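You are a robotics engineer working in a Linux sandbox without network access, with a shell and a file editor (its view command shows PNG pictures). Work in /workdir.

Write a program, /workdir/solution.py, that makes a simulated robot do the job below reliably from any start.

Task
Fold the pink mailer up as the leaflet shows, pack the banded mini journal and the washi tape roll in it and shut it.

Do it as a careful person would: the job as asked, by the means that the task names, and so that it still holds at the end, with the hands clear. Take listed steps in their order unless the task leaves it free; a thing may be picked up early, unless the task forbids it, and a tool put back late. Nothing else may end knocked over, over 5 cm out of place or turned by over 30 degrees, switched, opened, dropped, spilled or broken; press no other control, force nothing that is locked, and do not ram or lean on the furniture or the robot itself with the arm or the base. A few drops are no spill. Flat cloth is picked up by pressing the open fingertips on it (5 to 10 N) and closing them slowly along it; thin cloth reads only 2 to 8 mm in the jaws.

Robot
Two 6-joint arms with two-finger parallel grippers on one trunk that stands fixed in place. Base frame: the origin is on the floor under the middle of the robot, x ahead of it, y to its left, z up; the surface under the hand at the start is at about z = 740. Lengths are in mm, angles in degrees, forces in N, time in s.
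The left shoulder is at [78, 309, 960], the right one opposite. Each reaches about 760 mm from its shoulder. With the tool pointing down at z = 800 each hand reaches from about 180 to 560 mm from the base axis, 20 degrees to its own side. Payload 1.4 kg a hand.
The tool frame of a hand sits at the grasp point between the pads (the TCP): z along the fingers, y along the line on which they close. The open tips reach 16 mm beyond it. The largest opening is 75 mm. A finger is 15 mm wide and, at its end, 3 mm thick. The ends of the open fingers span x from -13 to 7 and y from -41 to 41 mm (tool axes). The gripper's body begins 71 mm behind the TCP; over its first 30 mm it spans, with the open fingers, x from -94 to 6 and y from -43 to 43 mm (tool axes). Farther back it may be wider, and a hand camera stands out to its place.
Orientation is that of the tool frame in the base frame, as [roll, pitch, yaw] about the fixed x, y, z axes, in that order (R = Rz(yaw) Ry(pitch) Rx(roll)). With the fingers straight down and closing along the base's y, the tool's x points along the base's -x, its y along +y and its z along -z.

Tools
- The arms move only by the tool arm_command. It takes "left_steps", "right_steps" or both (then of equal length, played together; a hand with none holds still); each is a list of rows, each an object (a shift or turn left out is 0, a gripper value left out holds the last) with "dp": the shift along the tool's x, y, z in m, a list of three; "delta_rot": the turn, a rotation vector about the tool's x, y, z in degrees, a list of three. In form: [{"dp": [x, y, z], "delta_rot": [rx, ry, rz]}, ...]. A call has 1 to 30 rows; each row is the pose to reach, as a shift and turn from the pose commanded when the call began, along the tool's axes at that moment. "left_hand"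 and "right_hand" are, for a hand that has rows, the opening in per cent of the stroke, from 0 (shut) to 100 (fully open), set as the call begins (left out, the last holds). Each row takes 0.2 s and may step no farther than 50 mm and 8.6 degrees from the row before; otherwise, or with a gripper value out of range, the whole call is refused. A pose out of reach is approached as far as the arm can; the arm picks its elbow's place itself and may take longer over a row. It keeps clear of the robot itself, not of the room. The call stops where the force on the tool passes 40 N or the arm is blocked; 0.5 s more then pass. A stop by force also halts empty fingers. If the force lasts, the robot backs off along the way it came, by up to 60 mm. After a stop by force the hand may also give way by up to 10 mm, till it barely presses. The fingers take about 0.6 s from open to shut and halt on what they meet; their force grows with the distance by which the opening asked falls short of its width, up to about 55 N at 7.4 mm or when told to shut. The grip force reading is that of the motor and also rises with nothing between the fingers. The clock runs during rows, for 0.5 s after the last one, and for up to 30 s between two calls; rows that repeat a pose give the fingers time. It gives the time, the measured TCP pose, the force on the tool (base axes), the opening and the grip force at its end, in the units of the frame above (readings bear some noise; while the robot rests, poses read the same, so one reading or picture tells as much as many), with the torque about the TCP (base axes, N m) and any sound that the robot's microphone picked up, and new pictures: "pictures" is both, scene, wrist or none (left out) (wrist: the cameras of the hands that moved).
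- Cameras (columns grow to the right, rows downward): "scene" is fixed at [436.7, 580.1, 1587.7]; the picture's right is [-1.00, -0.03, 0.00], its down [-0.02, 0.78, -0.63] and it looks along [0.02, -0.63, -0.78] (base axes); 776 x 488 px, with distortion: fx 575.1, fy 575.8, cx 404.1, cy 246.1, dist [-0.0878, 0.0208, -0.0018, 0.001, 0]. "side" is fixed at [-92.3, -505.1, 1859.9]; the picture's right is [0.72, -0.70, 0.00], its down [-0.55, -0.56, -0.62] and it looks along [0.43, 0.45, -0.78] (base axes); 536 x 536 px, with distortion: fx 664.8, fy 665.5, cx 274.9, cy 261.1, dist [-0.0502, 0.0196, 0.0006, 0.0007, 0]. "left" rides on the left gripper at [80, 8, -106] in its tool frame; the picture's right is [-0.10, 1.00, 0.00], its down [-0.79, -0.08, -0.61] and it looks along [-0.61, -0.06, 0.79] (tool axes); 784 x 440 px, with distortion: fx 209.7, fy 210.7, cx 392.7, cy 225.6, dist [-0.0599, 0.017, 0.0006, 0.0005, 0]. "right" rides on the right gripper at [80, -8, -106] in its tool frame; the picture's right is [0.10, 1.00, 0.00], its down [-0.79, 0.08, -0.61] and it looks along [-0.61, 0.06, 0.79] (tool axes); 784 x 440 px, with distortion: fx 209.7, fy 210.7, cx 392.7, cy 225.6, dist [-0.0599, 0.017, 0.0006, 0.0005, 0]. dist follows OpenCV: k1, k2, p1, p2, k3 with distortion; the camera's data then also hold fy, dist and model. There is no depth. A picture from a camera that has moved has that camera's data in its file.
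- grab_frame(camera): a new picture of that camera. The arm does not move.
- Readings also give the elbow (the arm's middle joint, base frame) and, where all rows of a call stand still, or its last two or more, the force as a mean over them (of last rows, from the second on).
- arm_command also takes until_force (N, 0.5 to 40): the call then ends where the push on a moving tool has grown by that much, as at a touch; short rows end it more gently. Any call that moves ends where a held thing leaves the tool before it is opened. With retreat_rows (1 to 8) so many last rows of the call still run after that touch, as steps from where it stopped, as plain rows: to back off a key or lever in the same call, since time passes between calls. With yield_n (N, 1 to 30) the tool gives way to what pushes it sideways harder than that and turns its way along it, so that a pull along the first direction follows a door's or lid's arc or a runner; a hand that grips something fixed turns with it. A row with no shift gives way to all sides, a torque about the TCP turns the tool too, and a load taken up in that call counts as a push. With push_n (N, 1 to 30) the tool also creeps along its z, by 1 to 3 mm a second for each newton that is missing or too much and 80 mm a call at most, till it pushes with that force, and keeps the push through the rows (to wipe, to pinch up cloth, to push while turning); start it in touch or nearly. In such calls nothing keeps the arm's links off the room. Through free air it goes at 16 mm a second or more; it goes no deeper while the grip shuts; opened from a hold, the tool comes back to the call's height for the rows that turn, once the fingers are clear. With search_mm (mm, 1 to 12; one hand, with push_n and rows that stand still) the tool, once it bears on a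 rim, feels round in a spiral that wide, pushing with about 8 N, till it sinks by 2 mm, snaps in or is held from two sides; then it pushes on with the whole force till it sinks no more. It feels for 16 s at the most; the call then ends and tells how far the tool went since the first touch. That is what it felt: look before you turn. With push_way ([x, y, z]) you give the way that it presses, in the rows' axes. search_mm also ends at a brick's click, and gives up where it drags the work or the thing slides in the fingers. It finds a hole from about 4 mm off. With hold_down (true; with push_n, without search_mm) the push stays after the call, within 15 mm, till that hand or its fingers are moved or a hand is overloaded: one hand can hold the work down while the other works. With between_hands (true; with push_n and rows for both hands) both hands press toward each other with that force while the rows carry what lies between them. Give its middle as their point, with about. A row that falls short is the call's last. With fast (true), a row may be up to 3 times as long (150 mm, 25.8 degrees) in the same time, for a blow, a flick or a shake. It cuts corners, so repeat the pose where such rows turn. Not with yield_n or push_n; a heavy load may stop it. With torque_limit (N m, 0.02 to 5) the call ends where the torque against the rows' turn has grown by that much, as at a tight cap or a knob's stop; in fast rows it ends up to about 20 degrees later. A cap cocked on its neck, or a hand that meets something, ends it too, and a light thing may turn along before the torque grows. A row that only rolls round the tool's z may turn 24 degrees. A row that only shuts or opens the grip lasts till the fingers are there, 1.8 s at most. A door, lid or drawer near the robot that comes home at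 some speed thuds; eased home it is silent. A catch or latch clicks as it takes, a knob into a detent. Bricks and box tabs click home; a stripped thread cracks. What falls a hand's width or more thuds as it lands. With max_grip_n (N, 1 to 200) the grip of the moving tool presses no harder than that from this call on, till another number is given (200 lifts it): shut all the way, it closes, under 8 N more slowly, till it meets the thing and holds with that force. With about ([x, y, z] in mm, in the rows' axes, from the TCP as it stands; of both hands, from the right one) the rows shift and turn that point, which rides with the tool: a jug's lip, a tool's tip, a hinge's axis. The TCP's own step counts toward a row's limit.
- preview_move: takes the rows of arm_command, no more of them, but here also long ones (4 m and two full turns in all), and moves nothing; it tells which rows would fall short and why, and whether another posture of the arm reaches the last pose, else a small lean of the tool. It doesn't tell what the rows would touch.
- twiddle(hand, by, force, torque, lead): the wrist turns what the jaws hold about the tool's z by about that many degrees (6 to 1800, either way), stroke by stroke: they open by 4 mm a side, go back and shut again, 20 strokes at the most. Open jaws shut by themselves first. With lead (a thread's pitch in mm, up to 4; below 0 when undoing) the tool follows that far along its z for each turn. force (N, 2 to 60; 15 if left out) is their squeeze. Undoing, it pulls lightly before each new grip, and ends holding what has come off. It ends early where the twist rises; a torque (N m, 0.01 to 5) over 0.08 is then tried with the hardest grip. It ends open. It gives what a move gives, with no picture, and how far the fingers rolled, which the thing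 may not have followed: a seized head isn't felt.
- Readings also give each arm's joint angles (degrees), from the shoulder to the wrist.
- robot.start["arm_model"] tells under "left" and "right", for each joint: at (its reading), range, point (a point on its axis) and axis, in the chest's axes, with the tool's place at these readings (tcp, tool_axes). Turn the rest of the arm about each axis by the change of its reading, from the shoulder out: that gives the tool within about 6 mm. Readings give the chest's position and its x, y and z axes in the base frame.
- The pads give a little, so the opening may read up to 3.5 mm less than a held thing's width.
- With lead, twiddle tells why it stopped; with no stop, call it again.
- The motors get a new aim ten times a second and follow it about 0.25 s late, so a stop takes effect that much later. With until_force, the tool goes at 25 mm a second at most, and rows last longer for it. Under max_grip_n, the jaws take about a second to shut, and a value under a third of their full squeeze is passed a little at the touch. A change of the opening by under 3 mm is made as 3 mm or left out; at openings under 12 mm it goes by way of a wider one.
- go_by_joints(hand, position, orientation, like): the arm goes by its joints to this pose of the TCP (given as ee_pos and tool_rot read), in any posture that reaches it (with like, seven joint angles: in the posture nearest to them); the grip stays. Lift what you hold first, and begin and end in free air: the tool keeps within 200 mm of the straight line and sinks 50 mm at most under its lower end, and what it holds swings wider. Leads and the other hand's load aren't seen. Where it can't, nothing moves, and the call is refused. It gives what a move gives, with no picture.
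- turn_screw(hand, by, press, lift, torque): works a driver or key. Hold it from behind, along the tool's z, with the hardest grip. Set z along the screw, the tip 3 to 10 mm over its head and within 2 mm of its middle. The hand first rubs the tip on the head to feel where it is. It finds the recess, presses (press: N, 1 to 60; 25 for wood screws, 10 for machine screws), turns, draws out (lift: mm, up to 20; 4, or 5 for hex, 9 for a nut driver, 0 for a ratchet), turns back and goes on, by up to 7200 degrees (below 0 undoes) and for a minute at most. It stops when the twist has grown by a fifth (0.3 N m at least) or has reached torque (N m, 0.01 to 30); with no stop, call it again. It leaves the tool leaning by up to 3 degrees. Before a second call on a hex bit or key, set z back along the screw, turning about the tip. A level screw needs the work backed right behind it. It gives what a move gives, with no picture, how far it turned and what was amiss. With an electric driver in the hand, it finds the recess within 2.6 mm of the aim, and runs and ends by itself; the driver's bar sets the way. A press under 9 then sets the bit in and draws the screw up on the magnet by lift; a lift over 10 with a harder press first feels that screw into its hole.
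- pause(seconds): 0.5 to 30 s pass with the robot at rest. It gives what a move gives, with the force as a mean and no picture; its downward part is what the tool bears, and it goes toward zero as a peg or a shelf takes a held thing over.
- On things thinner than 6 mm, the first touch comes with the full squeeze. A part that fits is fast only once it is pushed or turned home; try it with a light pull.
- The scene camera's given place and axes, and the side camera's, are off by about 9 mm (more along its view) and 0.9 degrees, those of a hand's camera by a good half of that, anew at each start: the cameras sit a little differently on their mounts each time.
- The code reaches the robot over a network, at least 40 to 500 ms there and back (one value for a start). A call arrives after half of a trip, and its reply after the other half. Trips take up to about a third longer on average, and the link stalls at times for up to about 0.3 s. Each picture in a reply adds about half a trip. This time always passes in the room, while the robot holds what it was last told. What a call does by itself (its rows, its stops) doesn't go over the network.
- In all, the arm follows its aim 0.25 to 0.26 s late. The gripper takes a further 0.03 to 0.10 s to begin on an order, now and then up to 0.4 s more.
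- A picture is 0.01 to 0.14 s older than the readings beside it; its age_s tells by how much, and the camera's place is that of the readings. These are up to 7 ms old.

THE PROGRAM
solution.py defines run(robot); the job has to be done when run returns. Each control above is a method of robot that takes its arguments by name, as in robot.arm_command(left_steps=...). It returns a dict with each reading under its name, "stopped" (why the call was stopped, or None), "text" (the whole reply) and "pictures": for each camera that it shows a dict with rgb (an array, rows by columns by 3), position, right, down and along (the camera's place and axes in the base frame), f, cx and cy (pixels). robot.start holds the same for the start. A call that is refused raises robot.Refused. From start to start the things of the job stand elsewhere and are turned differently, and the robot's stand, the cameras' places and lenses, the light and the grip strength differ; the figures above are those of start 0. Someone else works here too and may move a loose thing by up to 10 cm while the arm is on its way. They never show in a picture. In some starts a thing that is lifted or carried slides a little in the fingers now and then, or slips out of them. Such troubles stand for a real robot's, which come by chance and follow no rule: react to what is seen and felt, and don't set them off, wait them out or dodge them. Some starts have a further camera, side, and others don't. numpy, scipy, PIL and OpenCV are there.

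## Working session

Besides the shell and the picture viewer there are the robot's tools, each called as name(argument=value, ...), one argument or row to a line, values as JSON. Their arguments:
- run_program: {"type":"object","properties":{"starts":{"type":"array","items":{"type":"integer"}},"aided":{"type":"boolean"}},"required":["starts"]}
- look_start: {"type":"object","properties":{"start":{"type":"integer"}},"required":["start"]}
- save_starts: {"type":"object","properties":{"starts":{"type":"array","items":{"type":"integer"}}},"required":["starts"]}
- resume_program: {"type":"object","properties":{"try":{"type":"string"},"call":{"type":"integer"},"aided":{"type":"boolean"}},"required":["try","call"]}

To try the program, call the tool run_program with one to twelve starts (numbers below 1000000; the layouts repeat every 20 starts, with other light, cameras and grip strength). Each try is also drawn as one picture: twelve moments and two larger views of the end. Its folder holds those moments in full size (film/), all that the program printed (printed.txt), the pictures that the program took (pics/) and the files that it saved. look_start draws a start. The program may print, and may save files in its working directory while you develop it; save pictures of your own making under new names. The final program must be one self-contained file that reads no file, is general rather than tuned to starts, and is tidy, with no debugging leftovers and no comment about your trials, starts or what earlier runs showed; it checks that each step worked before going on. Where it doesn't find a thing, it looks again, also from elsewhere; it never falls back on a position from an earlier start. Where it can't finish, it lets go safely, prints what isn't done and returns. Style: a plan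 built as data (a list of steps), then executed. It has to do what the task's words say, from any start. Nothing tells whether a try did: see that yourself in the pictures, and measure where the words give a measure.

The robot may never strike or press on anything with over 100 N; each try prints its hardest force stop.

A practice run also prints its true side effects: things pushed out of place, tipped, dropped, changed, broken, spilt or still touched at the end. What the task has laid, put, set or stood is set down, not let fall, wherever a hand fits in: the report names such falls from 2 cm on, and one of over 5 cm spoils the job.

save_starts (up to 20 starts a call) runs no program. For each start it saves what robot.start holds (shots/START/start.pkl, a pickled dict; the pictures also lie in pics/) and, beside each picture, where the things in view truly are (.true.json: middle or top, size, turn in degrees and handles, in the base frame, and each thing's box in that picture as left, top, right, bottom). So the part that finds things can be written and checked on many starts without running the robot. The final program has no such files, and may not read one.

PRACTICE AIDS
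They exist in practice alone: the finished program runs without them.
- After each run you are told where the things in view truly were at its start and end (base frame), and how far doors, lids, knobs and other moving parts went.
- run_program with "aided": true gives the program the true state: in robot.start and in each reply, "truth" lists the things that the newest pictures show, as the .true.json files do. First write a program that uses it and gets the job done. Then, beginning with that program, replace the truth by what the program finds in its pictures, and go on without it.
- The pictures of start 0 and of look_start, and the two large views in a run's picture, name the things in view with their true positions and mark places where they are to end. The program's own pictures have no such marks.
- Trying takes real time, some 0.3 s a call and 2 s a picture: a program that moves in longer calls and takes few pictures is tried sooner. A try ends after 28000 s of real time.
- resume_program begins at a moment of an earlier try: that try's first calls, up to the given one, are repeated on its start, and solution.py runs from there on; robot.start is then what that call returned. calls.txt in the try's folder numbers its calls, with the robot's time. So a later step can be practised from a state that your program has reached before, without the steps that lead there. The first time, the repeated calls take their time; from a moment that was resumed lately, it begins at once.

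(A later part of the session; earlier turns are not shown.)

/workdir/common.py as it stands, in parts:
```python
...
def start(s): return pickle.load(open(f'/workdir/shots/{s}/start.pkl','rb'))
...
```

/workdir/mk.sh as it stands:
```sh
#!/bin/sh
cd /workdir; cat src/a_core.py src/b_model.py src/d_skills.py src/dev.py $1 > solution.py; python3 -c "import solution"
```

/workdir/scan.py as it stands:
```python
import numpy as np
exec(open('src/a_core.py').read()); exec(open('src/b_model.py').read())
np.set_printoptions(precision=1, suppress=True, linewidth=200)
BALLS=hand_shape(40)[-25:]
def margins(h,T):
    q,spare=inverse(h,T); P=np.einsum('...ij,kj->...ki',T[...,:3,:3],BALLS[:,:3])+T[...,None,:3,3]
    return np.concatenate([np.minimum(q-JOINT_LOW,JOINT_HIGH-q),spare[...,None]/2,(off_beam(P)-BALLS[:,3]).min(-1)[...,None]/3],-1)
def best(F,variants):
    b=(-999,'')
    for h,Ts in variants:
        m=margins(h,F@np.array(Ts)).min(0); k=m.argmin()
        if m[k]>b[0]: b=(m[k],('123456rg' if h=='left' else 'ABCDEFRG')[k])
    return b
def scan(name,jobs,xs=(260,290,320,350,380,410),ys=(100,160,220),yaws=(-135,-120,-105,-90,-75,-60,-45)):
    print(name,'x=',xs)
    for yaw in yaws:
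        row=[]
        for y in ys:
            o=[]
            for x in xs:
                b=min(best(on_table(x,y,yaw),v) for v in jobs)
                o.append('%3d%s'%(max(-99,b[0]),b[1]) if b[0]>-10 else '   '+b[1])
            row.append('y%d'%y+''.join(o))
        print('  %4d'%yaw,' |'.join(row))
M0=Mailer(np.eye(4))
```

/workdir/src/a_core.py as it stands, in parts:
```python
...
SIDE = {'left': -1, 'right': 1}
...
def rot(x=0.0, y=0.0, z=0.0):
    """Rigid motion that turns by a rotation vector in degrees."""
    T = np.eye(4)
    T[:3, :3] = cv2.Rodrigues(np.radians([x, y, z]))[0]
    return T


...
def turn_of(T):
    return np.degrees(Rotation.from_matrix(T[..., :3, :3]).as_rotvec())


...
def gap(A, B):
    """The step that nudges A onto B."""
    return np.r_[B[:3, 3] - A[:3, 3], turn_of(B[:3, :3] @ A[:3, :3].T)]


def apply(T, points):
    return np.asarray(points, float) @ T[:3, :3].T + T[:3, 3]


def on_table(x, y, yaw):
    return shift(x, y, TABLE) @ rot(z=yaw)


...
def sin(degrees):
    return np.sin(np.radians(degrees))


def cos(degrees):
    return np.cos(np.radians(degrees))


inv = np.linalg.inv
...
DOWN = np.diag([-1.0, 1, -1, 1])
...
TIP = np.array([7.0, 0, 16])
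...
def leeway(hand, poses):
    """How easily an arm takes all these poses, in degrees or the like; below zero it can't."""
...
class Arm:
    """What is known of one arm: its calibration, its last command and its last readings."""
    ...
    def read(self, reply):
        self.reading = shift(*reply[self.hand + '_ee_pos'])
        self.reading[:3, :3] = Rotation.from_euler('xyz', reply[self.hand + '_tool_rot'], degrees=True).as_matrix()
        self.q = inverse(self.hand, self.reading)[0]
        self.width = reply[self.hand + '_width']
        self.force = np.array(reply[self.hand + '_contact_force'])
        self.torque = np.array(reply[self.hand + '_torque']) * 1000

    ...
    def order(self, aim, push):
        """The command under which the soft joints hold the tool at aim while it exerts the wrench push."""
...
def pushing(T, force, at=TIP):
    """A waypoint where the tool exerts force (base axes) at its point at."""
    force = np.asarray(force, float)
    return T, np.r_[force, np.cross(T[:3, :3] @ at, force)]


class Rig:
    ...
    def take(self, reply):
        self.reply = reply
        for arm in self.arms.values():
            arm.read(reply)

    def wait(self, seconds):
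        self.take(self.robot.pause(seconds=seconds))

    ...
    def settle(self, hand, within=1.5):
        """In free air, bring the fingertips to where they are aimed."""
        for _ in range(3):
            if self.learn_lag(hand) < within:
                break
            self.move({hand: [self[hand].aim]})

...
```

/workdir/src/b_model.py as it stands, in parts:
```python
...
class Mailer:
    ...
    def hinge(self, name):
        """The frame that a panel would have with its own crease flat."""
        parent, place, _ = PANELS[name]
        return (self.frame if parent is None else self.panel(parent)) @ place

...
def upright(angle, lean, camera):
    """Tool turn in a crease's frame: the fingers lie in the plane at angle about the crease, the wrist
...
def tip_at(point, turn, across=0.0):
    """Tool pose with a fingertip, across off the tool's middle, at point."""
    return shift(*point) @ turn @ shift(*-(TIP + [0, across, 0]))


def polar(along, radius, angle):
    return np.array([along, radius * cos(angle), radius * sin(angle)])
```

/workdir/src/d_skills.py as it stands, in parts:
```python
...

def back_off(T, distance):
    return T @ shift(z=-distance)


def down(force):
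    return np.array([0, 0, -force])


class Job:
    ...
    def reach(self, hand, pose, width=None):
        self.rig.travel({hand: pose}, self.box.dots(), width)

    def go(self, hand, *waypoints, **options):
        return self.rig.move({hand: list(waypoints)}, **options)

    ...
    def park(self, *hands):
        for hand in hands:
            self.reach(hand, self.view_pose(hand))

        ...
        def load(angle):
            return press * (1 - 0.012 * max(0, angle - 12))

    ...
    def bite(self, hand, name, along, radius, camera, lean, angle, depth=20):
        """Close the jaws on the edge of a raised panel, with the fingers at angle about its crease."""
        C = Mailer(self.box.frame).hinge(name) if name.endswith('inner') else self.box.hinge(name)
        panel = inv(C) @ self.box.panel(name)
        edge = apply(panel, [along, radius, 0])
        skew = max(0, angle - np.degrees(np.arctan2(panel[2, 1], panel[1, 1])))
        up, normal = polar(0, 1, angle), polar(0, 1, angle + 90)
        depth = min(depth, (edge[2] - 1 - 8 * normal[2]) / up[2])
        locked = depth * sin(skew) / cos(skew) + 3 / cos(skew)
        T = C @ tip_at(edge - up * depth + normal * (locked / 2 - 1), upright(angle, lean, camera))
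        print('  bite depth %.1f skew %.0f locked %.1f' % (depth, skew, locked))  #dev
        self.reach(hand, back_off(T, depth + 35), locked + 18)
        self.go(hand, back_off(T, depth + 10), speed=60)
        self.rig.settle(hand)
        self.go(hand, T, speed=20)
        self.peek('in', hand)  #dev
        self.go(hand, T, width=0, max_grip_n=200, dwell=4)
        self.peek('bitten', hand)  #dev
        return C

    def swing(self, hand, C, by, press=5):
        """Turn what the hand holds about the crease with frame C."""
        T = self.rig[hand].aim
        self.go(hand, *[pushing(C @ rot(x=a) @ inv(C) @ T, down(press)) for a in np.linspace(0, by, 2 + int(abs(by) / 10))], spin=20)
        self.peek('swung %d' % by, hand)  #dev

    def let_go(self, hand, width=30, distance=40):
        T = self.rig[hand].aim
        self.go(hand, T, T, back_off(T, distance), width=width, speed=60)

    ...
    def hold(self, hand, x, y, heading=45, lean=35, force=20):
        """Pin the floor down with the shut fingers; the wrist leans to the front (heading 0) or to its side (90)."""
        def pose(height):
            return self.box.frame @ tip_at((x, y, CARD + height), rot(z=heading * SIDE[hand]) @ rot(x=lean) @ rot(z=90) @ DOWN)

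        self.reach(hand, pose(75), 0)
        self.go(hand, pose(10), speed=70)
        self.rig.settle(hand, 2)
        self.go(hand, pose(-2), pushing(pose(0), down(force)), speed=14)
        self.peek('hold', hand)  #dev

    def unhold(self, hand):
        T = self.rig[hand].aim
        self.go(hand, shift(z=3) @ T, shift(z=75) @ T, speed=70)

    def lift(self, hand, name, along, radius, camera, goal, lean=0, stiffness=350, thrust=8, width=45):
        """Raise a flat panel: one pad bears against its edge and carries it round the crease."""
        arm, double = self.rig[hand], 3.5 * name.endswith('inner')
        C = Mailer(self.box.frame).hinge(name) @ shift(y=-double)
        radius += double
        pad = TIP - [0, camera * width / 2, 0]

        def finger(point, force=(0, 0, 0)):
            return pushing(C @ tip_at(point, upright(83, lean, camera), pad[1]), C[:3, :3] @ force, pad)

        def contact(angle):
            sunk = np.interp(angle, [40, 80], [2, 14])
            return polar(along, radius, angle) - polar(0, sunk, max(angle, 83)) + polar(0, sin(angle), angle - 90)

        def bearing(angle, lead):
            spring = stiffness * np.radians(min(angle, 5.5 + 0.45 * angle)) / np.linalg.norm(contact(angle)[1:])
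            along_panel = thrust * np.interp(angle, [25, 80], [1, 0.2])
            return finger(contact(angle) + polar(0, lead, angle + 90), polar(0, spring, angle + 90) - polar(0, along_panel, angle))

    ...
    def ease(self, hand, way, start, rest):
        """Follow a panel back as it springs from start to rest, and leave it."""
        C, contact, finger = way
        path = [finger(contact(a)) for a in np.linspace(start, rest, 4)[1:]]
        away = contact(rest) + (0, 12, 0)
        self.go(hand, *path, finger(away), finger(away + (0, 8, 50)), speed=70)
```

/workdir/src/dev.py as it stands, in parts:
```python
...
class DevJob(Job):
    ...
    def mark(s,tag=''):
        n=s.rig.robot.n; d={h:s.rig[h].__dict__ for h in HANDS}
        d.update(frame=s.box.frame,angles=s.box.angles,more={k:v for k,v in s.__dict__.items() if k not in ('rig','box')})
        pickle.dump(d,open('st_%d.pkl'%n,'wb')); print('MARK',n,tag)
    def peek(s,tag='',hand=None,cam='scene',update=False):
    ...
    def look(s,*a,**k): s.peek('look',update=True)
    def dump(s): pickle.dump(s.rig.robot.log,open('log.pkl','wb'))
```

resume_program(
  try="031_start0",
  call=33,
  aided=true,
)

```text
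start 0: the program ran to its end; ended at 85 s after 15 calls; force stops 1, the hardest at 40 N; side effects: mailer is still touched; picture: runs/032_start0/film.png
truly, at the start (base frame, mm): pink mailer middle [390.0, 70.0, 741.0], turned -108.0 degrees; banded mini journal middle [508.0, -229.0, 752.0], turned -5.0 degrees; pink mailer inside top [394.0, 69.0, 743.0], turned -108.0 degrees; washi tape roll middle [495.0, -323.0, 752.0], turned 171.0 degrees; order board middle [503.0, -269.0, 742.0], turned -9.0 degrees; pink mailer right inner wall middle [333.0, -102.0, 741.0], turned to -0.0 degrees (shut 90.0, open 0.0); pink mailer right wall top middle [343.0, -72.0, 741.0], turned to -0.0 degrees (shut 90.0, open 0.0); pink mailer right back ear middle [431.0, -57.0, 741.0], turned to 0.0 degrees (shut 90.0, open 0.0); pink mailer right outer wall middle [353.0, -42.0, 741.0], turned to -0.0 degrees (shut 90.0, open 0.0); pink mailer right lid wing middle [511.0, -73.0, 741.0], turned to 0.0 degrees (shut 90.0, open 0.0); pink mailer right front ear middle [281.0, -7.0, 741.0], turned to -0.0 degrees (shut 90.0, open 0.0); pink mailer left front ear middle [349.0, 197.0, 741.0], turned to -0.0 degrees (shut 90.0, open 0.0); pink mailer back wall middle [467.0, 45.0, 741.0], turned to -0.0 degrees (shut 90.0, open 0.0); pink mailer left inner wall middle [447.0, 242.0, 741.0], turned to -0.0 degrees (shut 90.0, open 0.0); pink mailer lid middle [542.0, 20.0, 741.0], turned to -0.0 degrees (shut 90.0, open 0.0); pink mailer left wall top middle [437.0, 212.0, 741.0], turned to -0.0 degrees (shut 90.0, open 0.0)
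truly, at the end (base frame, mm): pink mailer middle [361.0, 173.0, 741.0], turned -90.0 degrees; banded mini journal middle [508.0, -229.0, 752.0], turned -5.0 degrees; pink mailer inside top [365.0, 173.0, 743.0], turned -90.0 degrees; washi tape roll middle [495.0, -323.0, 752.0], turned 171.0 degrees; pink mailer front wall middle [281.0, 172.0, 742.0], turned to 0.1 degrees (shut 90.0, open 0.0); pink mailer back wall middle [442.0, 173.0, 741.0], turned to -0.0 degrees (shut 90.0, open 0.0); pink mailer right front ear middle [283.0, 65.0, 742.0], turned to 0.1 degrees (shut 90.0, open 0.0); pink mailer right outer wall middle [362.0, 55.0, 742.0], turned to 0.2 degrees (shut 90.0, open 0.0); pink mailer left front ear middle [281.0, 279.0, 742.0], turned to 0.1 degrees (shut 90.0, open 0.0); pink mailer left outer wall middle [360.0, 290.0, 742.0], turned to 0.5 degrees (shut 90.0, open 0.0); pink mailer right wall top middle [362.0, 23.0, 742.0], turned to 0.0 degrees (shut 90.0, open 0.0); pink mailer right back ear middle [441.0, 66.0, 742.0], turned to 0.2 degrees (shut 90.0, open 0.0); pink mailer left back ear middle [440.0, 281.0, 742.0], turned to 0.2 degrees (shut 90.0, open 0.0); pink mailer left wall top middle [360.0, 322.0, 743.0], turned to 6.9 degrees (shut 90.0, open 0.0); pink mailer left inner wall middle [360.0, 351.0, 755.0], turned to 16.9 degrees (shut 90.0, open 0.0); pink mailer right inner wall middle [363.0, -9.0, 742.0], turned to 0.0 degrees (shut 90.0, open 0.0)
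truly, parts that move: pink mailer right inner wall turns from 90 (shut) to 0 (open) degrees: -0 at the start, -0 to -0 on the way, 0 at the end; pink mailer right wall top turns from 90 (shut) to 0 (open) degrees: -0 at the start, -0 to -0 on the way, 0 at the end; pink mailer right back ear turns from 90 (shut) to 0 (open) degrees: 0 at the start, 0 to 0.2 on the way, 0.2 at the end; pink mailer right outer wall turns from 90 (shut) to 0 (open) degrees: -0 at the start, -0 to 0.2 on the way, 0.2 at the end; pink mailer right lid wing turns from 90 (shut) to 0 (open) degrees: 0 at the start, 0 to 0 on the way, 0 at the end; pink mailer right front ear turns from 90 (shut) to 0 (open) degrees: -0 at the start, -0 to 0.1 on the way, 0.1 at the end; pink mailer left front ear turns from 90 (shut) to 0 (open) degrees: -0 at the start, -0 to 0.1 on the way, 0.1 at the end; pink mailer back wall turns from 90 (shut) to 0 (open) degrees: -0 at the start, -0 to 0.1 on the way, -0 at the end
38 hold | err [ 0.3 -1.5 -0.9] F [-1.6  0.2 10.1] w 0.0
offset [-23.2 -36.9 -45.2  -8.6   4.9   0.2]
time: 72.1
left_ee_pos: [349.8, 354.2, 902.7]
left_tool_rot: [-170.5, 2.8, -179.8]
left_contact_force: [-0.7, -0.1, 0.8]
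left_mean force: [-0.46, 0.17, -0.54]
left_torque: [-0.04, -0.01, -0.03]
left_width: 30.2
left_finger_force: 0.0
left_joint angles: [-14.1, 16.1, 0.0, 104.0, 59.5, 80.1, -14.1]
left_elbow: [150.1, 323.1, 1213.9]
right_ee_pos: [326.6, 169.5, 764.6]
right_tool_rot: [178.6, 36.2, -133.4]
right_contact_force: [-2.8, -3.5, 18.1]
right_mean force: [-2.31, -3.28, 15.64]
right_still pressing with: 16
right_torque: [-0.14, 0.05, 0.02]
right_width: 0.0
right_finger_force: 40.0
right_joint angles: [61.7, 51.1, 0.0, 86.6, 6.7, 97.5, 12.3]
right_elbow: [167.1, -100.9, 1125.9]
right joints allow a turn about the tool's z of: [100.0, -130.0]
chest position: [-0.1, -0.3, 959.8]
chest axes: [[1.0, 0.0, 0.0003], [0.0, 1.0, 0.0002], [-0.0003, -0.0002, 1.0]]
40 push 16 | err [ 0.2 -1.6 -2.5] F [ 3.5 -2.9 18.1] w 0.0
None
42 push 24 moved [-2.  2. -1.] | err [-2.5  0.  -3.9] F [ 7.7 -4.7 24.6] w 0.0
43 STOP stopped in row 3 (right hand): the force on the tool passed its limit 
stopped in row 3 (right hand): the force on the tool passed its limit at 40 N (the readings are from after the stop); the commanded pose is now the measured one
44 push 24 moved [-3.   2.1 -1. ] | err [-6.6  1.5  2.3] F [-1.7  1.3  0.2] w 0.0
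46 waited moved [-3.   2.1 -1. ] | err [-5.5  1.9  1.4] F [ 2.7 -0.7  1.3] w 0.0
48 left moved moved [-4.   2.1 -1. ] | err [-5.6  1.9  1.4] F [ 1.4 -1.1  1.4] w 0.0
```

```bash
cd /workdir && python3 - <<'EOF'
import pickle,numpy as np
L=pickle.load(open('runs/032_start0/log.pkl','rb'))
for n,k,r in L[3:12]:
    if k!='grab_frame': print(n,k,r['time'],r['right_ee_pos'],r['right_tool_rot'],r['right_contact_force'],r.get('right_mean force'),r.get('right_still pressing with'))
EOF
cat > e12.py <<'EOF'
def run(robot):
    j=DevJob(robot,('031_start0',33)); r=j.rig; a=r['right']
    j.hold('right',5,-25,force=8)
    T=a.aim; more=gap(a.command,a.order(*pushing(T,down(20))))[:3]; print('more',more)
    way=(a.command[:3,:3].T@more/np.linalg.norm(more)).tolist()
    z={'dp':[0,0,0],'delta_rot':[0,0,0]}
    r.take(r.robot.arm_command(right_steps=[z]*20,push_n=20*-more[2]/np.linalg.norm(more),push_way=way,hold_down=True))
    print(r.reply['right_mean force'],r.reply['right_tool_rot'],r.reply.get('right_still pressing with')); j.peek('push','right')
    w=j.lift('left','back',-99,55,1,80,lean=-10,width=36); j.ease('left',w,80,35); j.peek('eased','right')
    j.go('right',pushing(T,down(8)),dwell=3); j.peek('same','right')
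    j.go('right',pushing(T,down(4)),dwell=3); j.peek('4','right')
    j.unhold('right'); j.peek('up','right')
    j.look(); j.mark()
    j.dump()
EOF
./mk.sh e12.py
```

```text
37 arm_command 67.7 [326.8, 169.4, 766.2] [178.5, 36.2, -133.4] [0.2, 1.6, 10.1] None None
39 arm_command 72.1 [326.6, 169.5, 764.6] [178.6, 36.2, -133.4] [-2.8, -3.5, 18.1] [-2.31, -3.28, 15.64] 16
41 arm_command 76.4 [328.0, 172.0, 763.3] [178.5, 37.1, -133.4] [-4.6, -7.8, 24.6] [-5.2, -7.65, 23.76] 24
43 arm_command 78.4 [329.0, 175.8, 769.5] [178.6, 38.4, -133.4] [1.3, 1.7, 0.2] [-5.54, -8.61, 25.41] None
45 pause 82.8 [329.5, 174.8, 768.6] [178.6, 38.3, -133.5] [-0.7, -2.7, 1.3] [-0.64, -1.63, 1.15] None
```

resume_program(
  try="031_start0",
  call=33,
  aided=true,
)

```text
start 0: the program ran to its end; ended at 107 s after 30 calls; force stops 0; side effects: none; picture: runs/033_start0/film.png
truly, at the start (base frame, mm): pink mailer middle [390.0, 70.0, 741.0], turned -108.0 degrees; banded mini journal middle [508.0, -229.0, 752.0], turned -5.0 degrees; pink mailer inside top [394.0, 69.0, 743.0], turned -108.0 degrees; washi tape roll middle [495.0, -323.0, 752.0], turned 171.0 degrees; order board middle [503.0, -269.0, 742.0], turned -9.0 degrees; pink mailer right inner wall middle [333.0, -102.0, 741.0], turned to -0.0 degrees (shut 90.0, open 0.0); pink mailer right wall top middle [343.0, -72.0, 741.0], turned to -0.0 degrees (shut 90.0, open 0.0); pink mailer right back ear middle [431.0, -57.0, 741.0], turned to 0.0 degrees (shut 90.0, open 0.0); pink mailer right outer wall middle [353.0, -42.0, 741.0], turned to -0.0 degrees (shut 90.0, open 0.0); pink mailer right lid wing middle [511.0, -73.0, 741.0], turned to 0.0 degrees (shut 90.0, open 0.0); pink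 mailer right front ear middle [281.0, -7.0, 741.0], turned to -0.0 degrees (shut 90.0, open 0.0); pink mailer left front ear middle [349.0, 197.0, 741.0], turned to -0.0 degrees (shut 90.0, open 0.0); pink mailer back wall middle [467.0, 45.0, 741.0], turned to -0.0 degrees (shut 90.0, open 0.0); pink mailer left inner wall middle [447.0, 242.0, 741.0], turned to -0.0 degrees (shut 90.0, open 0.0); pink mailer lid middle [542.0, 20.0, 741.0], turned to -0.0 degrees (shut 90.0, open 0.0); pink mailer left wall top middle [437.0, 212.0, 741.0], turned to -0.0 degrees (shut 90.0, open 0.0)
truly, at the end (base frame, mm): pink mailer middle [345.0, 151.0, 742.0], turned -85.0 degrees; banded mini journal middle [508.0, -229.0, 752.0], turned -5.0 degrees; pink mailer inside top [349.0, 152.0, 743.0], turned -85.0 degrees; washi tape roll middle [495.0, -323.0, 752.0], turned 171.0 degrees; pink mailer front wall middle [265.0, 145.0, 742.0], turned to 0.2 degrees (shut 90.0, open 0.0); pink mailer right front ear middle [275.0, 38.0, 742.0], turned to 0.1 degrees (shut 90.0, open 0.0); pink mailer left lid wing middle [495.0, 263.0, 742.0], turned to 0.1 degrees (shut 90.0, open 0.0); pink mailer right outer wall middle [355.0, 34.0, 742.0], turned to 0.0 degrees (shut 90.0, open 0.0); pink mailer left back ear middle [414.0, 265.0, 742.0], turned to 0.2 degrees (shut 90.0, open 0.0); pink mailer right wall top middle [357.0, 2.0, 742.0], turned to 0.0 degrees (shut 90.0, open 0.0); pink mailer back wall middle [425.0, 158.0, 742.0], turned to -0.0 degrees (shut 90.0, open 0.0); pink mailer lid middle [503.0, 165.0, 742.0], turned to 0.0 degrees (shut 90.0, open 0.0); pink mailer right back ear middle [432.0, 51.0, 742.0], turned to 0.3 degrees (shut 90.0, open 0.0); pink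 mailer right inner wall middle [360.0, -29.0, 742.0], turned to 0.0 degrees (shut 90.0, open 0.0); pink mailer left outer wall middle [335.0, 268.0, 742.0], turned to 0.0 degrees (shut 90.0, open 0.0); pink mailer left front ear middle [257.0, 252.0, 742.0], turned to 0.2 degrees (shut 90.0, open 0.0)
truly, parts that move: pink mailer right inner wall turns from 90 (shut) to 0 (open) degrees: -0 at the start, -0 to -0 on the way, 0 at the end; pink mailer right wall top turns from 90 (shut) to 0 (open) degrees: -0 at the start, -0 to -0 on the way, 0 at the end; pink mailer right back ear turns from 90 (shut) to 0 (open) degrees: 0 at the start, 0 to 0.3 on the way, 0.3 at the end; pink mailer right outer wall turns from 90 (shut) to 0 (open) degrees: -0 at the start, -0 to 0.4 on the way, 0 at the end; pink mailer right lid wing turns from 90 (shut) to 0 (open) degrees: 0 at the start, 0 to 0 on the way, 0 at the end; pink mailer right front ear turns from 90 (shut) to 0 (open) degrees: -0 at the start, -0 to 0.1 on the way, 0.1 at the end; pink mailer left front ear turns from 90 (shut) to 0 (open) degrees: -0 at the start, -0 to 0.2 on the way, 0.2 at the end; pink mailer back wall turns from 90 (shut) to 0 (open) degrees: -0 at the start, -0 to -0 on the way, -0 at the end
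38 hold | err [ 1.  -1.  -0.8] F [-2.2  1.   8.5] w 0.0
more [-35.1 -59.8 -49.1]
[0.95, 2.61, 11.79] [175.7, 43.9, -135.7] 11.6
40 push | err [ 2.5 -2.9 -3.3] F [-1.7  0.4 13.6] w 0.0
46 thrust moved [-0.1 -4.   2. ] | err [ -0.6 -15.8  -1.9] F [-1.   5.4  4.7] w 36.8
48 lifted 20 lead 3 moved [-0.1 -4.   2. ] | err [  4.3 -71.1  -4.3] F [ 0.1  0.4 -0.2] w 36.0
50 lifted 40 lead -10 moved [-0.1 -4.   2. ] | err [  3.6 -60.4  -7. ] F [-0.6  4.2 -1.6] w 36.0
52 lifted 60 lead -10 moved [-0.1 -4.   2. ] | err [  3.  -50.7  -5.1] F [ 0.6  2.7 -1.2] w 36.0
54 lifted 80 lead -10 moved [-0.1 -4.   2. ] | err [  4.1 -55.5  -2. ] F [ 0.1  2.6 -0.5] w 36.0
56 eased moved [-0.1 -4.   2. ] | err [ 3.2 -5.9 -4.1] F [-0.6  0.  16. ] w 0.0
58 same moved [-0.1 -4.   2. ] | err [ 3.2 -5.9 -4.1] F [-0.3  0.1 15.3] w 0.0
60 4 moved [-0.1 -4.   2. ] | err [ 2.7 -4.4 -2.4] F [-1.5  0.9 11. ] w 0.0
62 up moved [ 17.8 -14.3   4. ] | err [ 48.4 -30.1 -45. ] F [-0.2 -0.4 -2.6] w 0.0
63 look moved [ 17.8 -14.3   4. ]
MARK 63
```

```bash
cd /workdir && cat > s4.py <<'EOF'
from scan import *
import pickle
st=pickle.load(open('shots/0/start.pkl','rb')); a=Arm('right',st)
for y in (170,220):
  for (X,Y,heading,lean) in ((5,-25,45,35),(5,-25,45,25),(5,-25,70,25),(40,-10,70,15),(40,-10,90,30)):
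    T=on_table(350,y,-90)@tip_at((X,Y,2),rot(z=heading)@rot(x=lean)@rot(z=90)@DOWN)
    out=T[:2,3]-[60,-300]; out/=np.linalg.norm(out); o=[]
    for lam in (0,.1,.2,.3,.4):
        c=a.order(*pushing(T,np.r_[out*lam*20,-20])); g=gap(T,c); o.append('%.1f: %3d %2d (%d)'%(lam,np.linalg.norm(g[:3]),np.linalg.norm(g[3:]),leeway('right',[c])))
    print(y,X,Y,heading,lean,int(leeway('right',[T])),' | '.join(o))
EOF
python3 s4.py
```

```text
170 5 -25 45 35 15 0.0: 141 23 (8) | 0.1: 125 19 (10) | 0.2: 109 16 (11) | 0.3:  93 12 (13) | 0.4:  77  9 (14)
170 5 -25 45 25 18 0.0: 118 18 (10) | 0.1: 103 14 (12) | 0.2:  89 10 (13) | 0.3:  75  7 (15) | 0.4:  62  3 (17)
170 5 -25 70 25 30 0.0: 119 18 (24) | 0.1: 104 14 (27) | 0.2:  89 11 (29) | 0.3:  75  7 (31) | 0.4:  62  3 (32)
170 40 -10 70 15 18 0.0:  93 12 (22) | 0.1:  80  8 (21) | 0.2:  69  5 (21) | 0.3:  60  1 (20) | 0.4:  55  2 (20)
170 40 -10 90 30 45 0.0: 118 19 (35) | 0.1: 103 15 (37) | 0.2:  87 11 (39) | 0.3:  72  8 (41) | 0.4:  59  5 (43)
220 5 -25 45 35 15 0.0: 152 24 (12) | 0.1: 136 20 (13) | 0.2: 121 17 (15) | 0.3: 106 13 (16) | 0.4:  91 10 (17)
220 5 -25 45 25 7 0.0: 128 19 (9) | 0.1: 115 15 (9) | 0.2: 102 11 (9) | 0.3:  89  8 (9) | 0.4:  77  4 (8)
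220 5 -25 70 25 8 0.0: 130 19 (11) | 0.1: 116 15 (11) | 0.2: 103 12 (10) | 0.3:  90  8 (10) | 0.4:  77  4 (10)
220 40 -10 70 15 -2 0.0: 105 14 (0) | 0.1:  95 10 (0) | 0.2:  85  6 (0) | 0.3:  76  3 (0) | 0.4:  69  0 (0)
220 40 -10 90 30 25 0.0: 130 20 (30) | 0.1: 115 16 (29) | 0.2: 101 13 (29) | 0.3:  86  9 (28) | 0.4:  73  6 (28)
```

```bash
cd /workdir && python3 - <<'EOF'
s=open('src/d_skills.py').read()
s=s.replace("""        self.go(hand, pose(-2), pushing(pose(0), down(force)), speed=14)
""","""        self.go(hand, pose(-2), self.bearing_down(hand, pose(0), force), speed=14)
""")
s=s.replace("""    def unhold(self""","""    def bearing_down(self, hand, T, force):
        \"\"\"A waypoint that presses down; far out, where the arm is soft, it leans outward a little.\"\"\"
        outward = T[:3, 3] - [60, -300 * SIDE[hand], T[2, 3]]
        for slant in np.arange(0, 0.21, 0.04):
            push = down(force) + outward / np.linalg.norm(outward) * slant * force
            trail = np.linalg.norm(gap(T, self.rig[hand].order(*pushing(T, push)))[:3])
            if trail < TRAIL:
                break
        return pushing(T, push * min(1, TRAIL / trail))

    def unhold(self""")
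s=s.replace("def back_off(T","TRAIL = 100\n\n\ndef back_off(T")
s=s.replace("""        def finger(point, force=(0, 0, 0)):
            return pushing(C @ tip_at(point, upright(83, lean, camera), pad[1]), C[:3, :3] @ force, pad)

        def contact(angle):
            sunk = np.interp(angle, [40, 80], [2, 14])
            return polar(along, radius, angle) - polar(0, sunk, max(angle, 83)) + polar(0, sin(angle), angle - 90)
""","""        def slope(angle):
            return max(83, angle + ahead)

        def finger(point, force=(0, 0, 0), angle=0):
            return pushing(C @ tip_at(point, upright(slope(angle), lean, camera), pad[1]), C[:3, :3] @ force, pad)

        def contact(angle):
            sunk = np.interp(angle, [40, 80], [2, 14 if ahead < 20 else 6])
            return polar(along, radius, angle) - polar(0, sunk, slope(angle)) + polar(0, sin(angle), angle - 90)
""")
s=s.replace("polar(0, spring, angle + 90) - polar(0, along_panel, angle))","polar(0, spring, angle + 90) - polar(0, along_panel, angle), angle)")
s=s.replace("thrust=8, width=45):","thrust=8, width=45, ahead=0):")
s=s.replace("""        path = [finger(contact(a)) for a""","""        path = [finger(contact(a), angle=a) for a""")
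s=s.replace("""        self.go(hand, T, width=0, max_grip_n=200, dwell=4)
""","""        shut = C @ tip_at(polar(along, np.linalg.norm(edge[1:]) - depth / cos(skew / 2), angle), upright(angle, lean, camera))
        self.go(hand, T, shut, width=0, max_grip_n=200, dwell=3, speed=60)
""")
open('src/d_skills.py','w').write(s)
EOF
cat > e12.py <<'EOF'
def run(robot):
    j=DevJob(robot,('031_start0',33)); r=j.rig; a=r['right']
    j.hold('right',5,-20,heading=70,lean=27); j.mark()
    w=j.lift('left','back',-97,55.3,1,70,lean=8,width=36,ahead=30,thrust=7); j.ease('left',w,70,32); j.peek('eased','right')
    j.look(); j.mark()
    C=j.bite('left','back',-110,53,1,-25,68)
    j.unhold('right'); j.park('right'); j.mark()
    j.swing('left',C,72); r.wait(30); j.peek('held','left')
    j.swing('left',C,-52,press=2); j.let_go('left'); j.look(); j.mark()
    j.dump()
EOF
./mk.sh e12.py
```

```text
(no output)
```

resume_program(
  try="031_start0",
  call=33,
  aided=true,
)

```text
start 0: the program ran to its end; ended at 158 s after 37 calls; force stops 0; side effects: none; picture: runs/034_start0/film.png
truly, at the start (base frame, mm): pink mailer middle [390.0, 70.0, 741.0], turned -108.0 degrees; banded mini journal middle [508.0, -229.0, 752.0], turned -5.0 degrees; pink mailer inside top [394.0, 69.0, 743.0], turned -108.0 degrees; washi tape roll middle [495.0, -323.0, 752.0], turned 171.0 degrees; order board middle [503.0, -269.0, 742.0], turned -9.0 degrees; pink mailer right inner wall middle [333.0, -102.0, 741.0], turned to -0.0 degrees (shut 90.0, open 0.0); pink mailer right wall top middle [343.0, -72.0, 741.0], turned to -0.0 degrees (shut 90.0, open 0.0); pink mailer right back ear middle [431.0, -57.0, 741.0], turned to 0.0 degrees (shut 90.0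, open 0.0); pink mailer right outer wall middle [353.0, -42.0, 741.0], turned to -0.0 degrees (shut 90.0, open 0.0); pink mailer right lid wing middle [511.0, -73.0, 741.0], turned to 0.0 degrees (shut 90.0, open 0.0); pink mailer right front ear middle [281.0, -7.0, 741.0], turned to -0.0 degrees (shut 90.0, open 0.0); pink mailer left front ear middle [349.0, 197.0, 741.0], turned to -0.0 degrees (shut 90.0, open 0.0); pink mailer back wall middle [467.0, 45.0, 741.0], turned to -0.0 degrees (shut 90.0, open 0.0); pink mailer left inner wall middle [447.0, 242.0, 741.0], turned to -0.0 degrees (shut 90.0, open 0.0); pink mailer lid middle [542.0, 20.0, 741.0], turned to -0.0 degrees (shut 90.0, open 0.0); pink mailer left wall top middle [437.0, 212.0, 741.0], turned to -0.0 degrees (shut 90.0, open 0.0)
truly, at the end (base frame, mm): pink mailer middle [357.0, 170.0, 742.0], turned -88.0 degrees; banded mini journal middle [508.0, -229.0, 752.0], turned -5.0 degrees; pink mailer inside top [361.0, 170.0, 743.0], turned -88.0 degrees; washi tape roll middle [495.0, -323.0, 752.0], turned 171.0 degrees; pink mailer left back ear middle [432.0, 280.0, 742.0], turned to 0.8 degrees (shut 90.0, open 0.0); pink mailer left outer wall middle [352.0, 288.0, 742.0], turned to 0.5 degrees (shut 90.0, open 0.0); pink mailer left inner wall middle [350.0, 349.0, 755.0], turned to 16.7 degrees (shut 90.0, open 0.0); pink mailer left wall top middle [351.0, 320.0, 743.0], turned to 6.9 degrees (shut 90.0, open 0.0); pink mailer left lid wing middle [513.0, 274.0, 742.0], turned to 0.1 degrees (shut 90.0, open 0.0); pink mailer right inner wall middle [363.0, -11.0, 742.0], turned to 0.0 degrees (shut 90.0, open 0.0); pink mailer back wall middle [437.0, 173.0, 741.0], turned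 to 0.0 degrees (shut 90.0, open 0.0); pink mailer right wall top middle [362.0, 20.0, 742.0], turned to 0.0 degrees (shut 90.0, open 0.0); pink mailer left front ear middle [274.0, 275.0, 742.0], turned to 0.2 degrees (shut 90.0, open 0.0); pink mailer right outer wall middle [361.0, 53.0, 742.0], turned to 0.0 degrees (shut 90.0, open 0.0); pink mailer lid middle [516.0, 176.0, 742.0], turned to 0.3 degrees (shut 90.0, open 0.0); pink mailer right front ear middle [282.0, 60.0, 742.0], turned to 0.1 degrees (shut 90.0, open 0.0)
truly, parts that move: pink mailer right inner wall turns from 90 (shut) to 0 (open) degrees: -0 at the start, -0 to -0 on the way, 0 at the end; pink mailer right wall top turns from 90 (shut) to 0 (open) degrees: -0 at the start, -0 to -0 on the way, 0 at the end; pink mailer right back ear turns from 90 (shut) to 0 (open) degrees: 0 at the start, 0 to 0.1 on the way, 0.1 at the end; pink mailer right outer wall turns from 90 (shut) to 0 (open) degrees: -0 at the start, -0 to 0.2 on the way, 0 at the end; pink mailer right lid wing turns from 90 (shut) to 0 (open) degrees: 0 at the start, 0 to 0 on the way, 0 at the end; pink mailer right front ear turns from 90 (shut) to 0 (open) degrees: -0 at the start, -0 to 0.1 on the way, 0.1 at the end; pink mailer left front ear turns from 90 (shut) to 0 (open) degrees: -0 at the start, -0 to 0.2 on the way, 0.2 at the end; pink mailer back wall turns from 90 (shut) to 0 (open) degrees: -0 at the start, -0 to 0.1 on the way, 0 at the end
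38 hold | err [ 3.1 -1.9 -4.4] F [ 5.1 -4.6 20.5] w 0.0
MARK 38 
43 thrust | err [-0.5 -8.9 -3.4] F [-0.3  6.   3. ] w 36.8
45 lifted 23 lead 3 moved [-1. -2.  1.] | err [ -0.8 -64.8  -5.4] F [0.  1.  0.3] w 36.0
47 lifted 46 lead -10 moved [-1. -2.  1.] | err [ -0.3 -53.3  -6.5] F [ 1.   1.8 -0.5] w 36.0
48 !! left hand out of reach, approached as far as the arm can: row 4 (row 4: the arm would meet the other arm; short by 6.0 mm and 6.0 degrees)
49 lifted 70 lead -10 moved [-1. -2.  1.] | err [0. 0. 0.] F [ 0.5  1.5 -1.5] w 36.0
51 eased moved [-1. -2.  1.] | err [ 2.  -3.4 -4.3] F [ 2.4 -1.9 20.1] w 0.0
52 look lt=7 moved [-1. -2.  1.]
MARK 52 
  bite depth -4.2 skew 68 locked -2.4
58 in | err [-0.9 -1.3  1.4] F [-2.   3.3 -0.4] w 16.2
60 bitten | err [ 1.8 -0.7 -1.6] F [-0.8  1.  -0.4] w 0.0
MARK 62 
64 swung 72 | err [ -3.1  -9.1 -16.7] F [-0.9  0.7  1.7] w 0.0
66 held | err [ -3.   -9.5 -16.9] F [-0.6  0.   0.2] w 0.0
68 swung -52 | err [-3.9 -1.  -5.4] F [ 2.1 -4.2  0.5] w 0.0
70 look lt=7 li=17
MARK 70
```

```bash
cd /workdir && cat > e12.py <<'EOF'
def run(robot):
    j=DevJob(robot,('034_start0',38)); r=j.rig; hand='left'; arm=r[hand]
    C=j.box.hinge('back'); width=36; camera=1; along=-97; radius=55.3
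    pad = TIP - [0, camera * width / 2, 0]
    def finger(point, force=(0, 0, 0)):
        return pushing(C @ tip_at(point, upright(83, 8, camera), pad[1]), C[:3, :3] @ force, pad)
    def P(t): j.peek(t,hand,cam='left'); j.peek('',cam='right'); print('   pad',apply(inv(C)@arm.pose,pad), turn_of(inv(arm.aim)@arm.pose))
    j.reach(hand, finger((along, radius + 5, 35))[0], width)
    j.go(hand, finger((along, radius + 5, 8)), speed=50); r.settle(hand, 1); P('hover')
    j.go(hand, finger((along, radius + 5, -3)), finger((along, radius + 5, -1), (0, 0, -3)),speed=14); P('landed')
    j.go(hand, finger((along, radius, -1), (0, -2, -3)),speed=14); P('touch')
    j.go(hand, finger((along, radius, -1), (0, -5, -3)),speed=14); P('5')
    j.go(hand, finger((along, radius, -1), (0, -8, -2.5)),speed=14); P('8')
    j.go(hand, finger((along, radius, 3), (0, -8, 0)),speed=14); P('up')
    j.dump()
EOF
./mk.sh e12.py
```

```text
(no output)
```

resume_program(
  try="034_start0",
  call=38,
  aided=true,
)

```text
start 0: the program ran to its end; ended at 94 s after 22 calls; force stops 0; side effects: mailer is still touched; mailer left back ear is still touched; picture: runs/035_start0/film.png
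truly, at the start (base frame, mm): pink mailer middle [390.0, 70.0, 741.0], turned -108.0 degrees; banded mini journal middle [508.0, -229.0, 752.0], turned -5.0 degrees; pink mailer inside top [394.0, 69.0, 743.0], turned -108.0 degrees; washi tape roll middle [495.0, -323.0, 752.0], turned 171.0 degrees; order board middle [503.0, -269.0, 742.0], turned -9.0 degrees; pink mailer right inner wall middle [333.0, -102.0, 741.0], turned to -0.0 degrees (shut 90.0, open 0.0); pink mailer right wall top middle [343.0, -72.0, 741.0], turned to -0.0 degrees (shut 90.0, open 0.0); pink mailer right back ear middle [431.0, -57.0, 741.0], turned to 0.0 degrees (shut 90.0, open 0.0); pink mailer right outer wall middle [353.0, -42.0, 741.0], turned to -0.0 degrees (shut 90.0, open 0.0); pink mailer right lid wing middle [511.0, -73.0, 741.0], turned to 0.0 degrees (shut 90.0, open 0.0); pink mailer right front ear middle [281.0, -7.0, 741.0], turned to -0.0 degrees (shut 90.0, open 0.0); pink mailer left front ear middle [349.0, 197.0, 741.0], turned to -0.0 degrees (shut 90.0, open 0.0); pink mailer back wall middle [467.0, 45.0, 741.0], turned to -0.0 degrees (shut 90.0, open 0.0); pink mailer left inner wall middle [447.0, 242.0, 741.0], turned to -0.0 degrees (shut 90.0, open 0.0); pink mailer lid middle [542.0, 20.0, 741.0], turned to -0.0 degrees (shut 90.0, open 0.0); pink mailer left wall top middle [437.0, 212.0, 741.0], turned to -0.0 degrees (shut 90.0, open 0.0)
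truly, at the end (base frame, mm): pink mailer middle [358.0, 169.0, 741.0], turned -89.0 degrees; banded mini journal middle [508.0, -229.0, 752.0], turned -5.0 degrees; pink mailer inside top [362.0, 170.0, 743.0], turned -89.0 degrees; washi tape roll middle [495.0, -323.0, 752.0], turned 171.0 degrees; pink mailer left back ear middle [435.0, 278.0, 742.0], turned to 0.3 degrees (shut 90.0, open 0.0); pink mailer front wall middle [278.0, 168.0, 742.0], turned to 0.1 degrees (shut 90.0, open 0.0); pink mailer left lid wing middle [516.0, 271.0, 742.0], turned to -0.0 degrees (shut 90.0, open 0.0); pink mailer left outer wall middle [355.0, 287.0, 742.0], turned to 0.7 degrees (shut 90.0, open 0.0); pink mailer back wall middle [439.0, 171.0, 742.0], turned to 0.4 degrees (shut 90.0, open 0.0); pink mailer left wall top middle [355.0, 319.0, 743.0], turned to 7.0 degrees (shut 90.0, open 0.0); pink mailer right outer wall middle [360.0, 52.0, 742.0], turned to 0.2 degrees (shut 90.0, open 0.0); pink mailer right front ear middle [281.0, 60.0, 742.0], turned to 0.1 degrees (shut 90.0, open 0.0); pink mailer lid middle [517.0, 173.0, 742.0], turned to 0.0 degrees (shut 90.0, open 0.0); pink mailer left inner wall middle [354.0, 348.0, 755.0], turned to 16.9 degrees (shut 90.0, open 0.0); pink mailer left front ear middle [277.0, 275.0, 742.0], turned to 0.1 degrees (shut 90.0, open 0.0); pink mailer right back ear middle [439.0, 64.0, 742.0], turned to 0.1 degrees (shut 90.0, open 0.0)
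truly, parts that move: pink mailer right inner wall turns from 90 (shut) to 0 (open) degrees: -0 at the start, -0 to -0 on the way, 0 at the end; pink mailer right wall top turns from 90 (shut) to 0 (open) degrees: -0 at the start, -0 to -0 on the way, 0 at the end; pink mailer right back ear turns from 90 (shut) to 0 (open) degrees: 0 at the start, 0 to 0.1 on the way, 0.1 at the end; pink mailer right outer wall turns from 90 (shut) to 0 (open) degrees: -0 at the start, -0 to 0.2 on the way, 0.2 at the end; pink mailer right lid wing turns from 90 (shut) to 0 (open) degrees: 0 at the start, 0 to 0 on the way, 0 at the end; pink mailer right front ear turns from 90 (shut) to 0 (open) degrees: -0 at the start, -0 to 0.1 on the way, 0.1 at the end; pink mailer left front ear turns from 90 (shut) to 0 (open) degrees: -0 at the start, -0 to 0.1 on the way, 0.1 at the end; pink mailer back wall turns from 90 (shut) to 0 (open) degrees: -0 at the start, -0 to 0.4 on the way, 0.4 at the end
44 hover | err [-0.4 -0.1 -1.3] F [-0.8  1.2  0.3] w 36.0
45  
   pad [-97.4  60.2   6.7] [-0.1 -0.1 -0. ]
47 landed | err [-0.8 -1.6 -0.8] F [-1.  -3.3  3.3] w 36.0
48  
   pad [-97.9  58.7  -1.9] [-0.2 -0.3 -0. ]
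50 touch | err [-0.4 -5.2 -2.8] F [-0.4  4.8  1.8] w 36.2
51  
   pad [-97.4  50.1  -4.1] [-1.  -0.3  0.2]
53 5 | err [-0.4 -6.8 -3.1] F [-1.4  4.   1.9] w 36.5
54  
   pad [-97.4  48.4  -4.6] [-1.6 -0.1  0.2]
56 8 | err [-0.8 -8.8 -3. ] F [0.1 7.3 2.7] w 36.8
57  
   pad [-97.9  46.4  -4.6] [-2.  -0.3  0.2]
59 up | err [ -0.9 -10.   -6.1] F [-1.4  4.5 -0.7] w 36.8
60  
   pad [-98.   45.2  -3.8] [-2.3 -0.2 -0. ]
```

```bash
cd /workdir && ls runs/035_start0/pics | head -30; cat mont.py | head -20
```

```text
053_scene.json
053_scene.png
060_left.json
060_left.png
062_right.json
062_right.png
064_left.json
064_left.png
065_right.json
065_right.png
068_left.json
068_left.png
069_right.json
069_right.png
071_left.json
071_left.png
072_right.json
072_right.png
075_left.json
075_left.png
076_right.json
076_right.png
078_left.json
078_left.png
079_right.json
079_right.png
import sys,cv2,numpy as np,glob
out=sys.argv[1]; cols=int(sys.argv[2]); W=int(sys.argv[3]); fs=sys.argv[4:]
ims=[]
for f in fs:
    crop=None
    if '@' in f: f,c=f.split('@'); crop=list(map(int,c.split(',')))
    im=cv2.imread(f)
    if crop: im=im[crop[1]:crop[3],crop[0]:crop[2]]
    im=cv2.resize(im,(W,int(im.shape[0]*W/im.shape[1])),interpolation=cv2.INTER_AREA if W<im.shape[1] else cv2.INTER_CUBIC)
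    cv2.putText(im,f.split('/')[-1][:-4],(4,14),0,0.5,(0,255,255),1); ims.append(im)
rows=[]
for i in range(0,len(ims),cols):
    g=ims[i:i+cols]; H=max(x.shape[0] for x in g)
    r=np.hstack([np.pad(x,((0,H-x.shape[0]),(0,0),(0,0))) for x in g]); rows.append(np.pad(r,((0,0),(0,cols*W-r.shape[1]),(0,0))))
cv2.imwrite(out,np.vstack(rows))
```

```bash
cd /workdir && P=runs/035_start0/pics; python3 mont.py v/m.png 3 420 $P/060_left.png@320,170,460,290 $P/064_left.png@320,170,460,290 $P/068_left.png@320,170,460,290 $P/071_left.png@320,170,460,290 $P/075_left.png@320,170,460,290 $P/078_left.png@320,170,460,290
```

```text
(no output)
```

View /workdir/v/m.png

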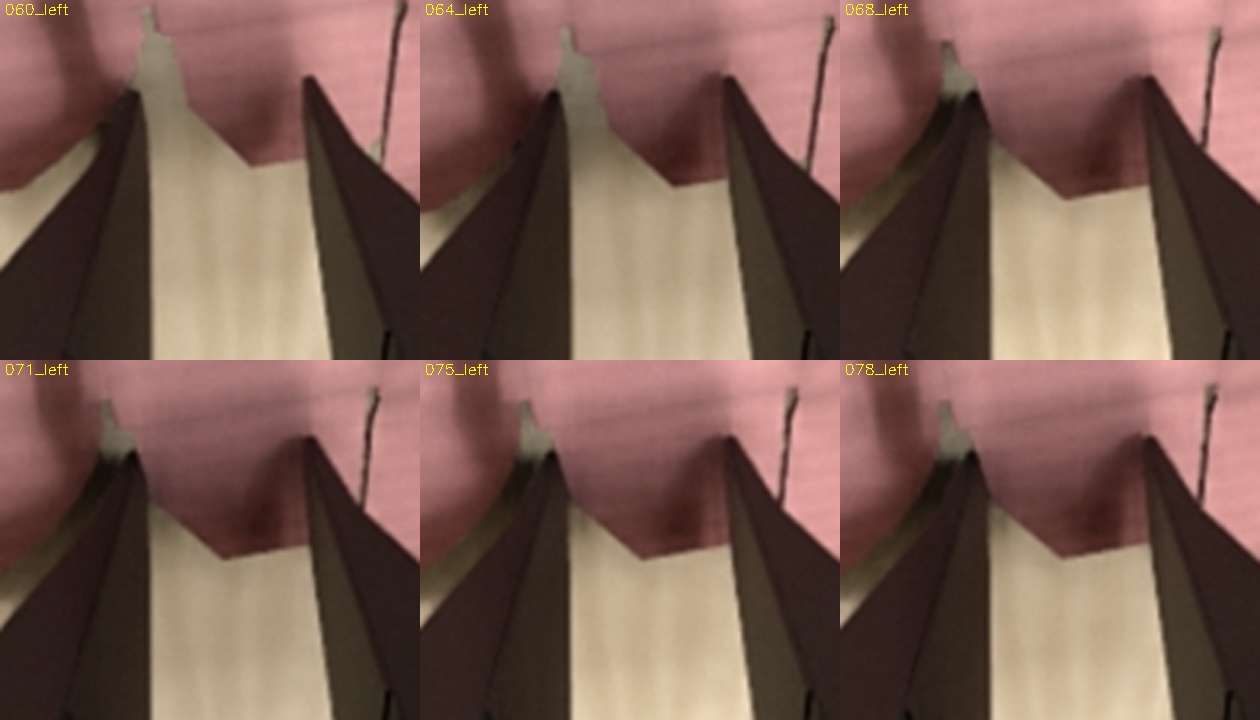

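```bash
cd /workdir && cat > e12.py <<'EOF'
def run(robot):
    j=DevJob(robot,('034_start0',38)); r=j.rig; hand='left'; arm=r[hand]
    C=j.box.hinge('back'); width=36; camera=1; along=-97; radius=55.3
    pad = TIP - [0, camera * width / 2, 0]
    def finger(point, force=(0, 0, 0)):
        return pushing(C @ tip_at(point, upright(83, 8, camera), pad[1]), C[:3, :3] @ force, pad)
    def P(t): j.peek(t,hand,cam='left'); print('   pad',apply(inv(C)@arm.pose,pad), turn_of(inv(arm.aim)@arm.pose))
    j.reach(hand, finger((along, radius + 5, 35))[0], width)
    j.go(hand, finger((along, radius + 5, 8)), speed=50); r.settle(hand, 1)
    j.go(hand, finger((along, radius + 5, -3)), finger((along, radius + 5, -1), (0, 0, -3)),speed=14)
    H=11
    j.go(hand, finger((along, radius-3, -1), (0, -2, -3)), finger((along, radius-3, -1), (0, -H, -2.5)),speed=14); P('thrust'); j.mark()
    for a in (4,8,12,17,23,30,38):
        j.go(hand, finger(polar(along, radius-3, a), polar(0,0.4+350*np.radians(min(a,5.5+.45*a))/55,a+90)-polar(0,H,a)),speed=20); P('a %d'%a)
    j.dump()
EOF
./mk.sh e12.py
```

```text
(no output)
```

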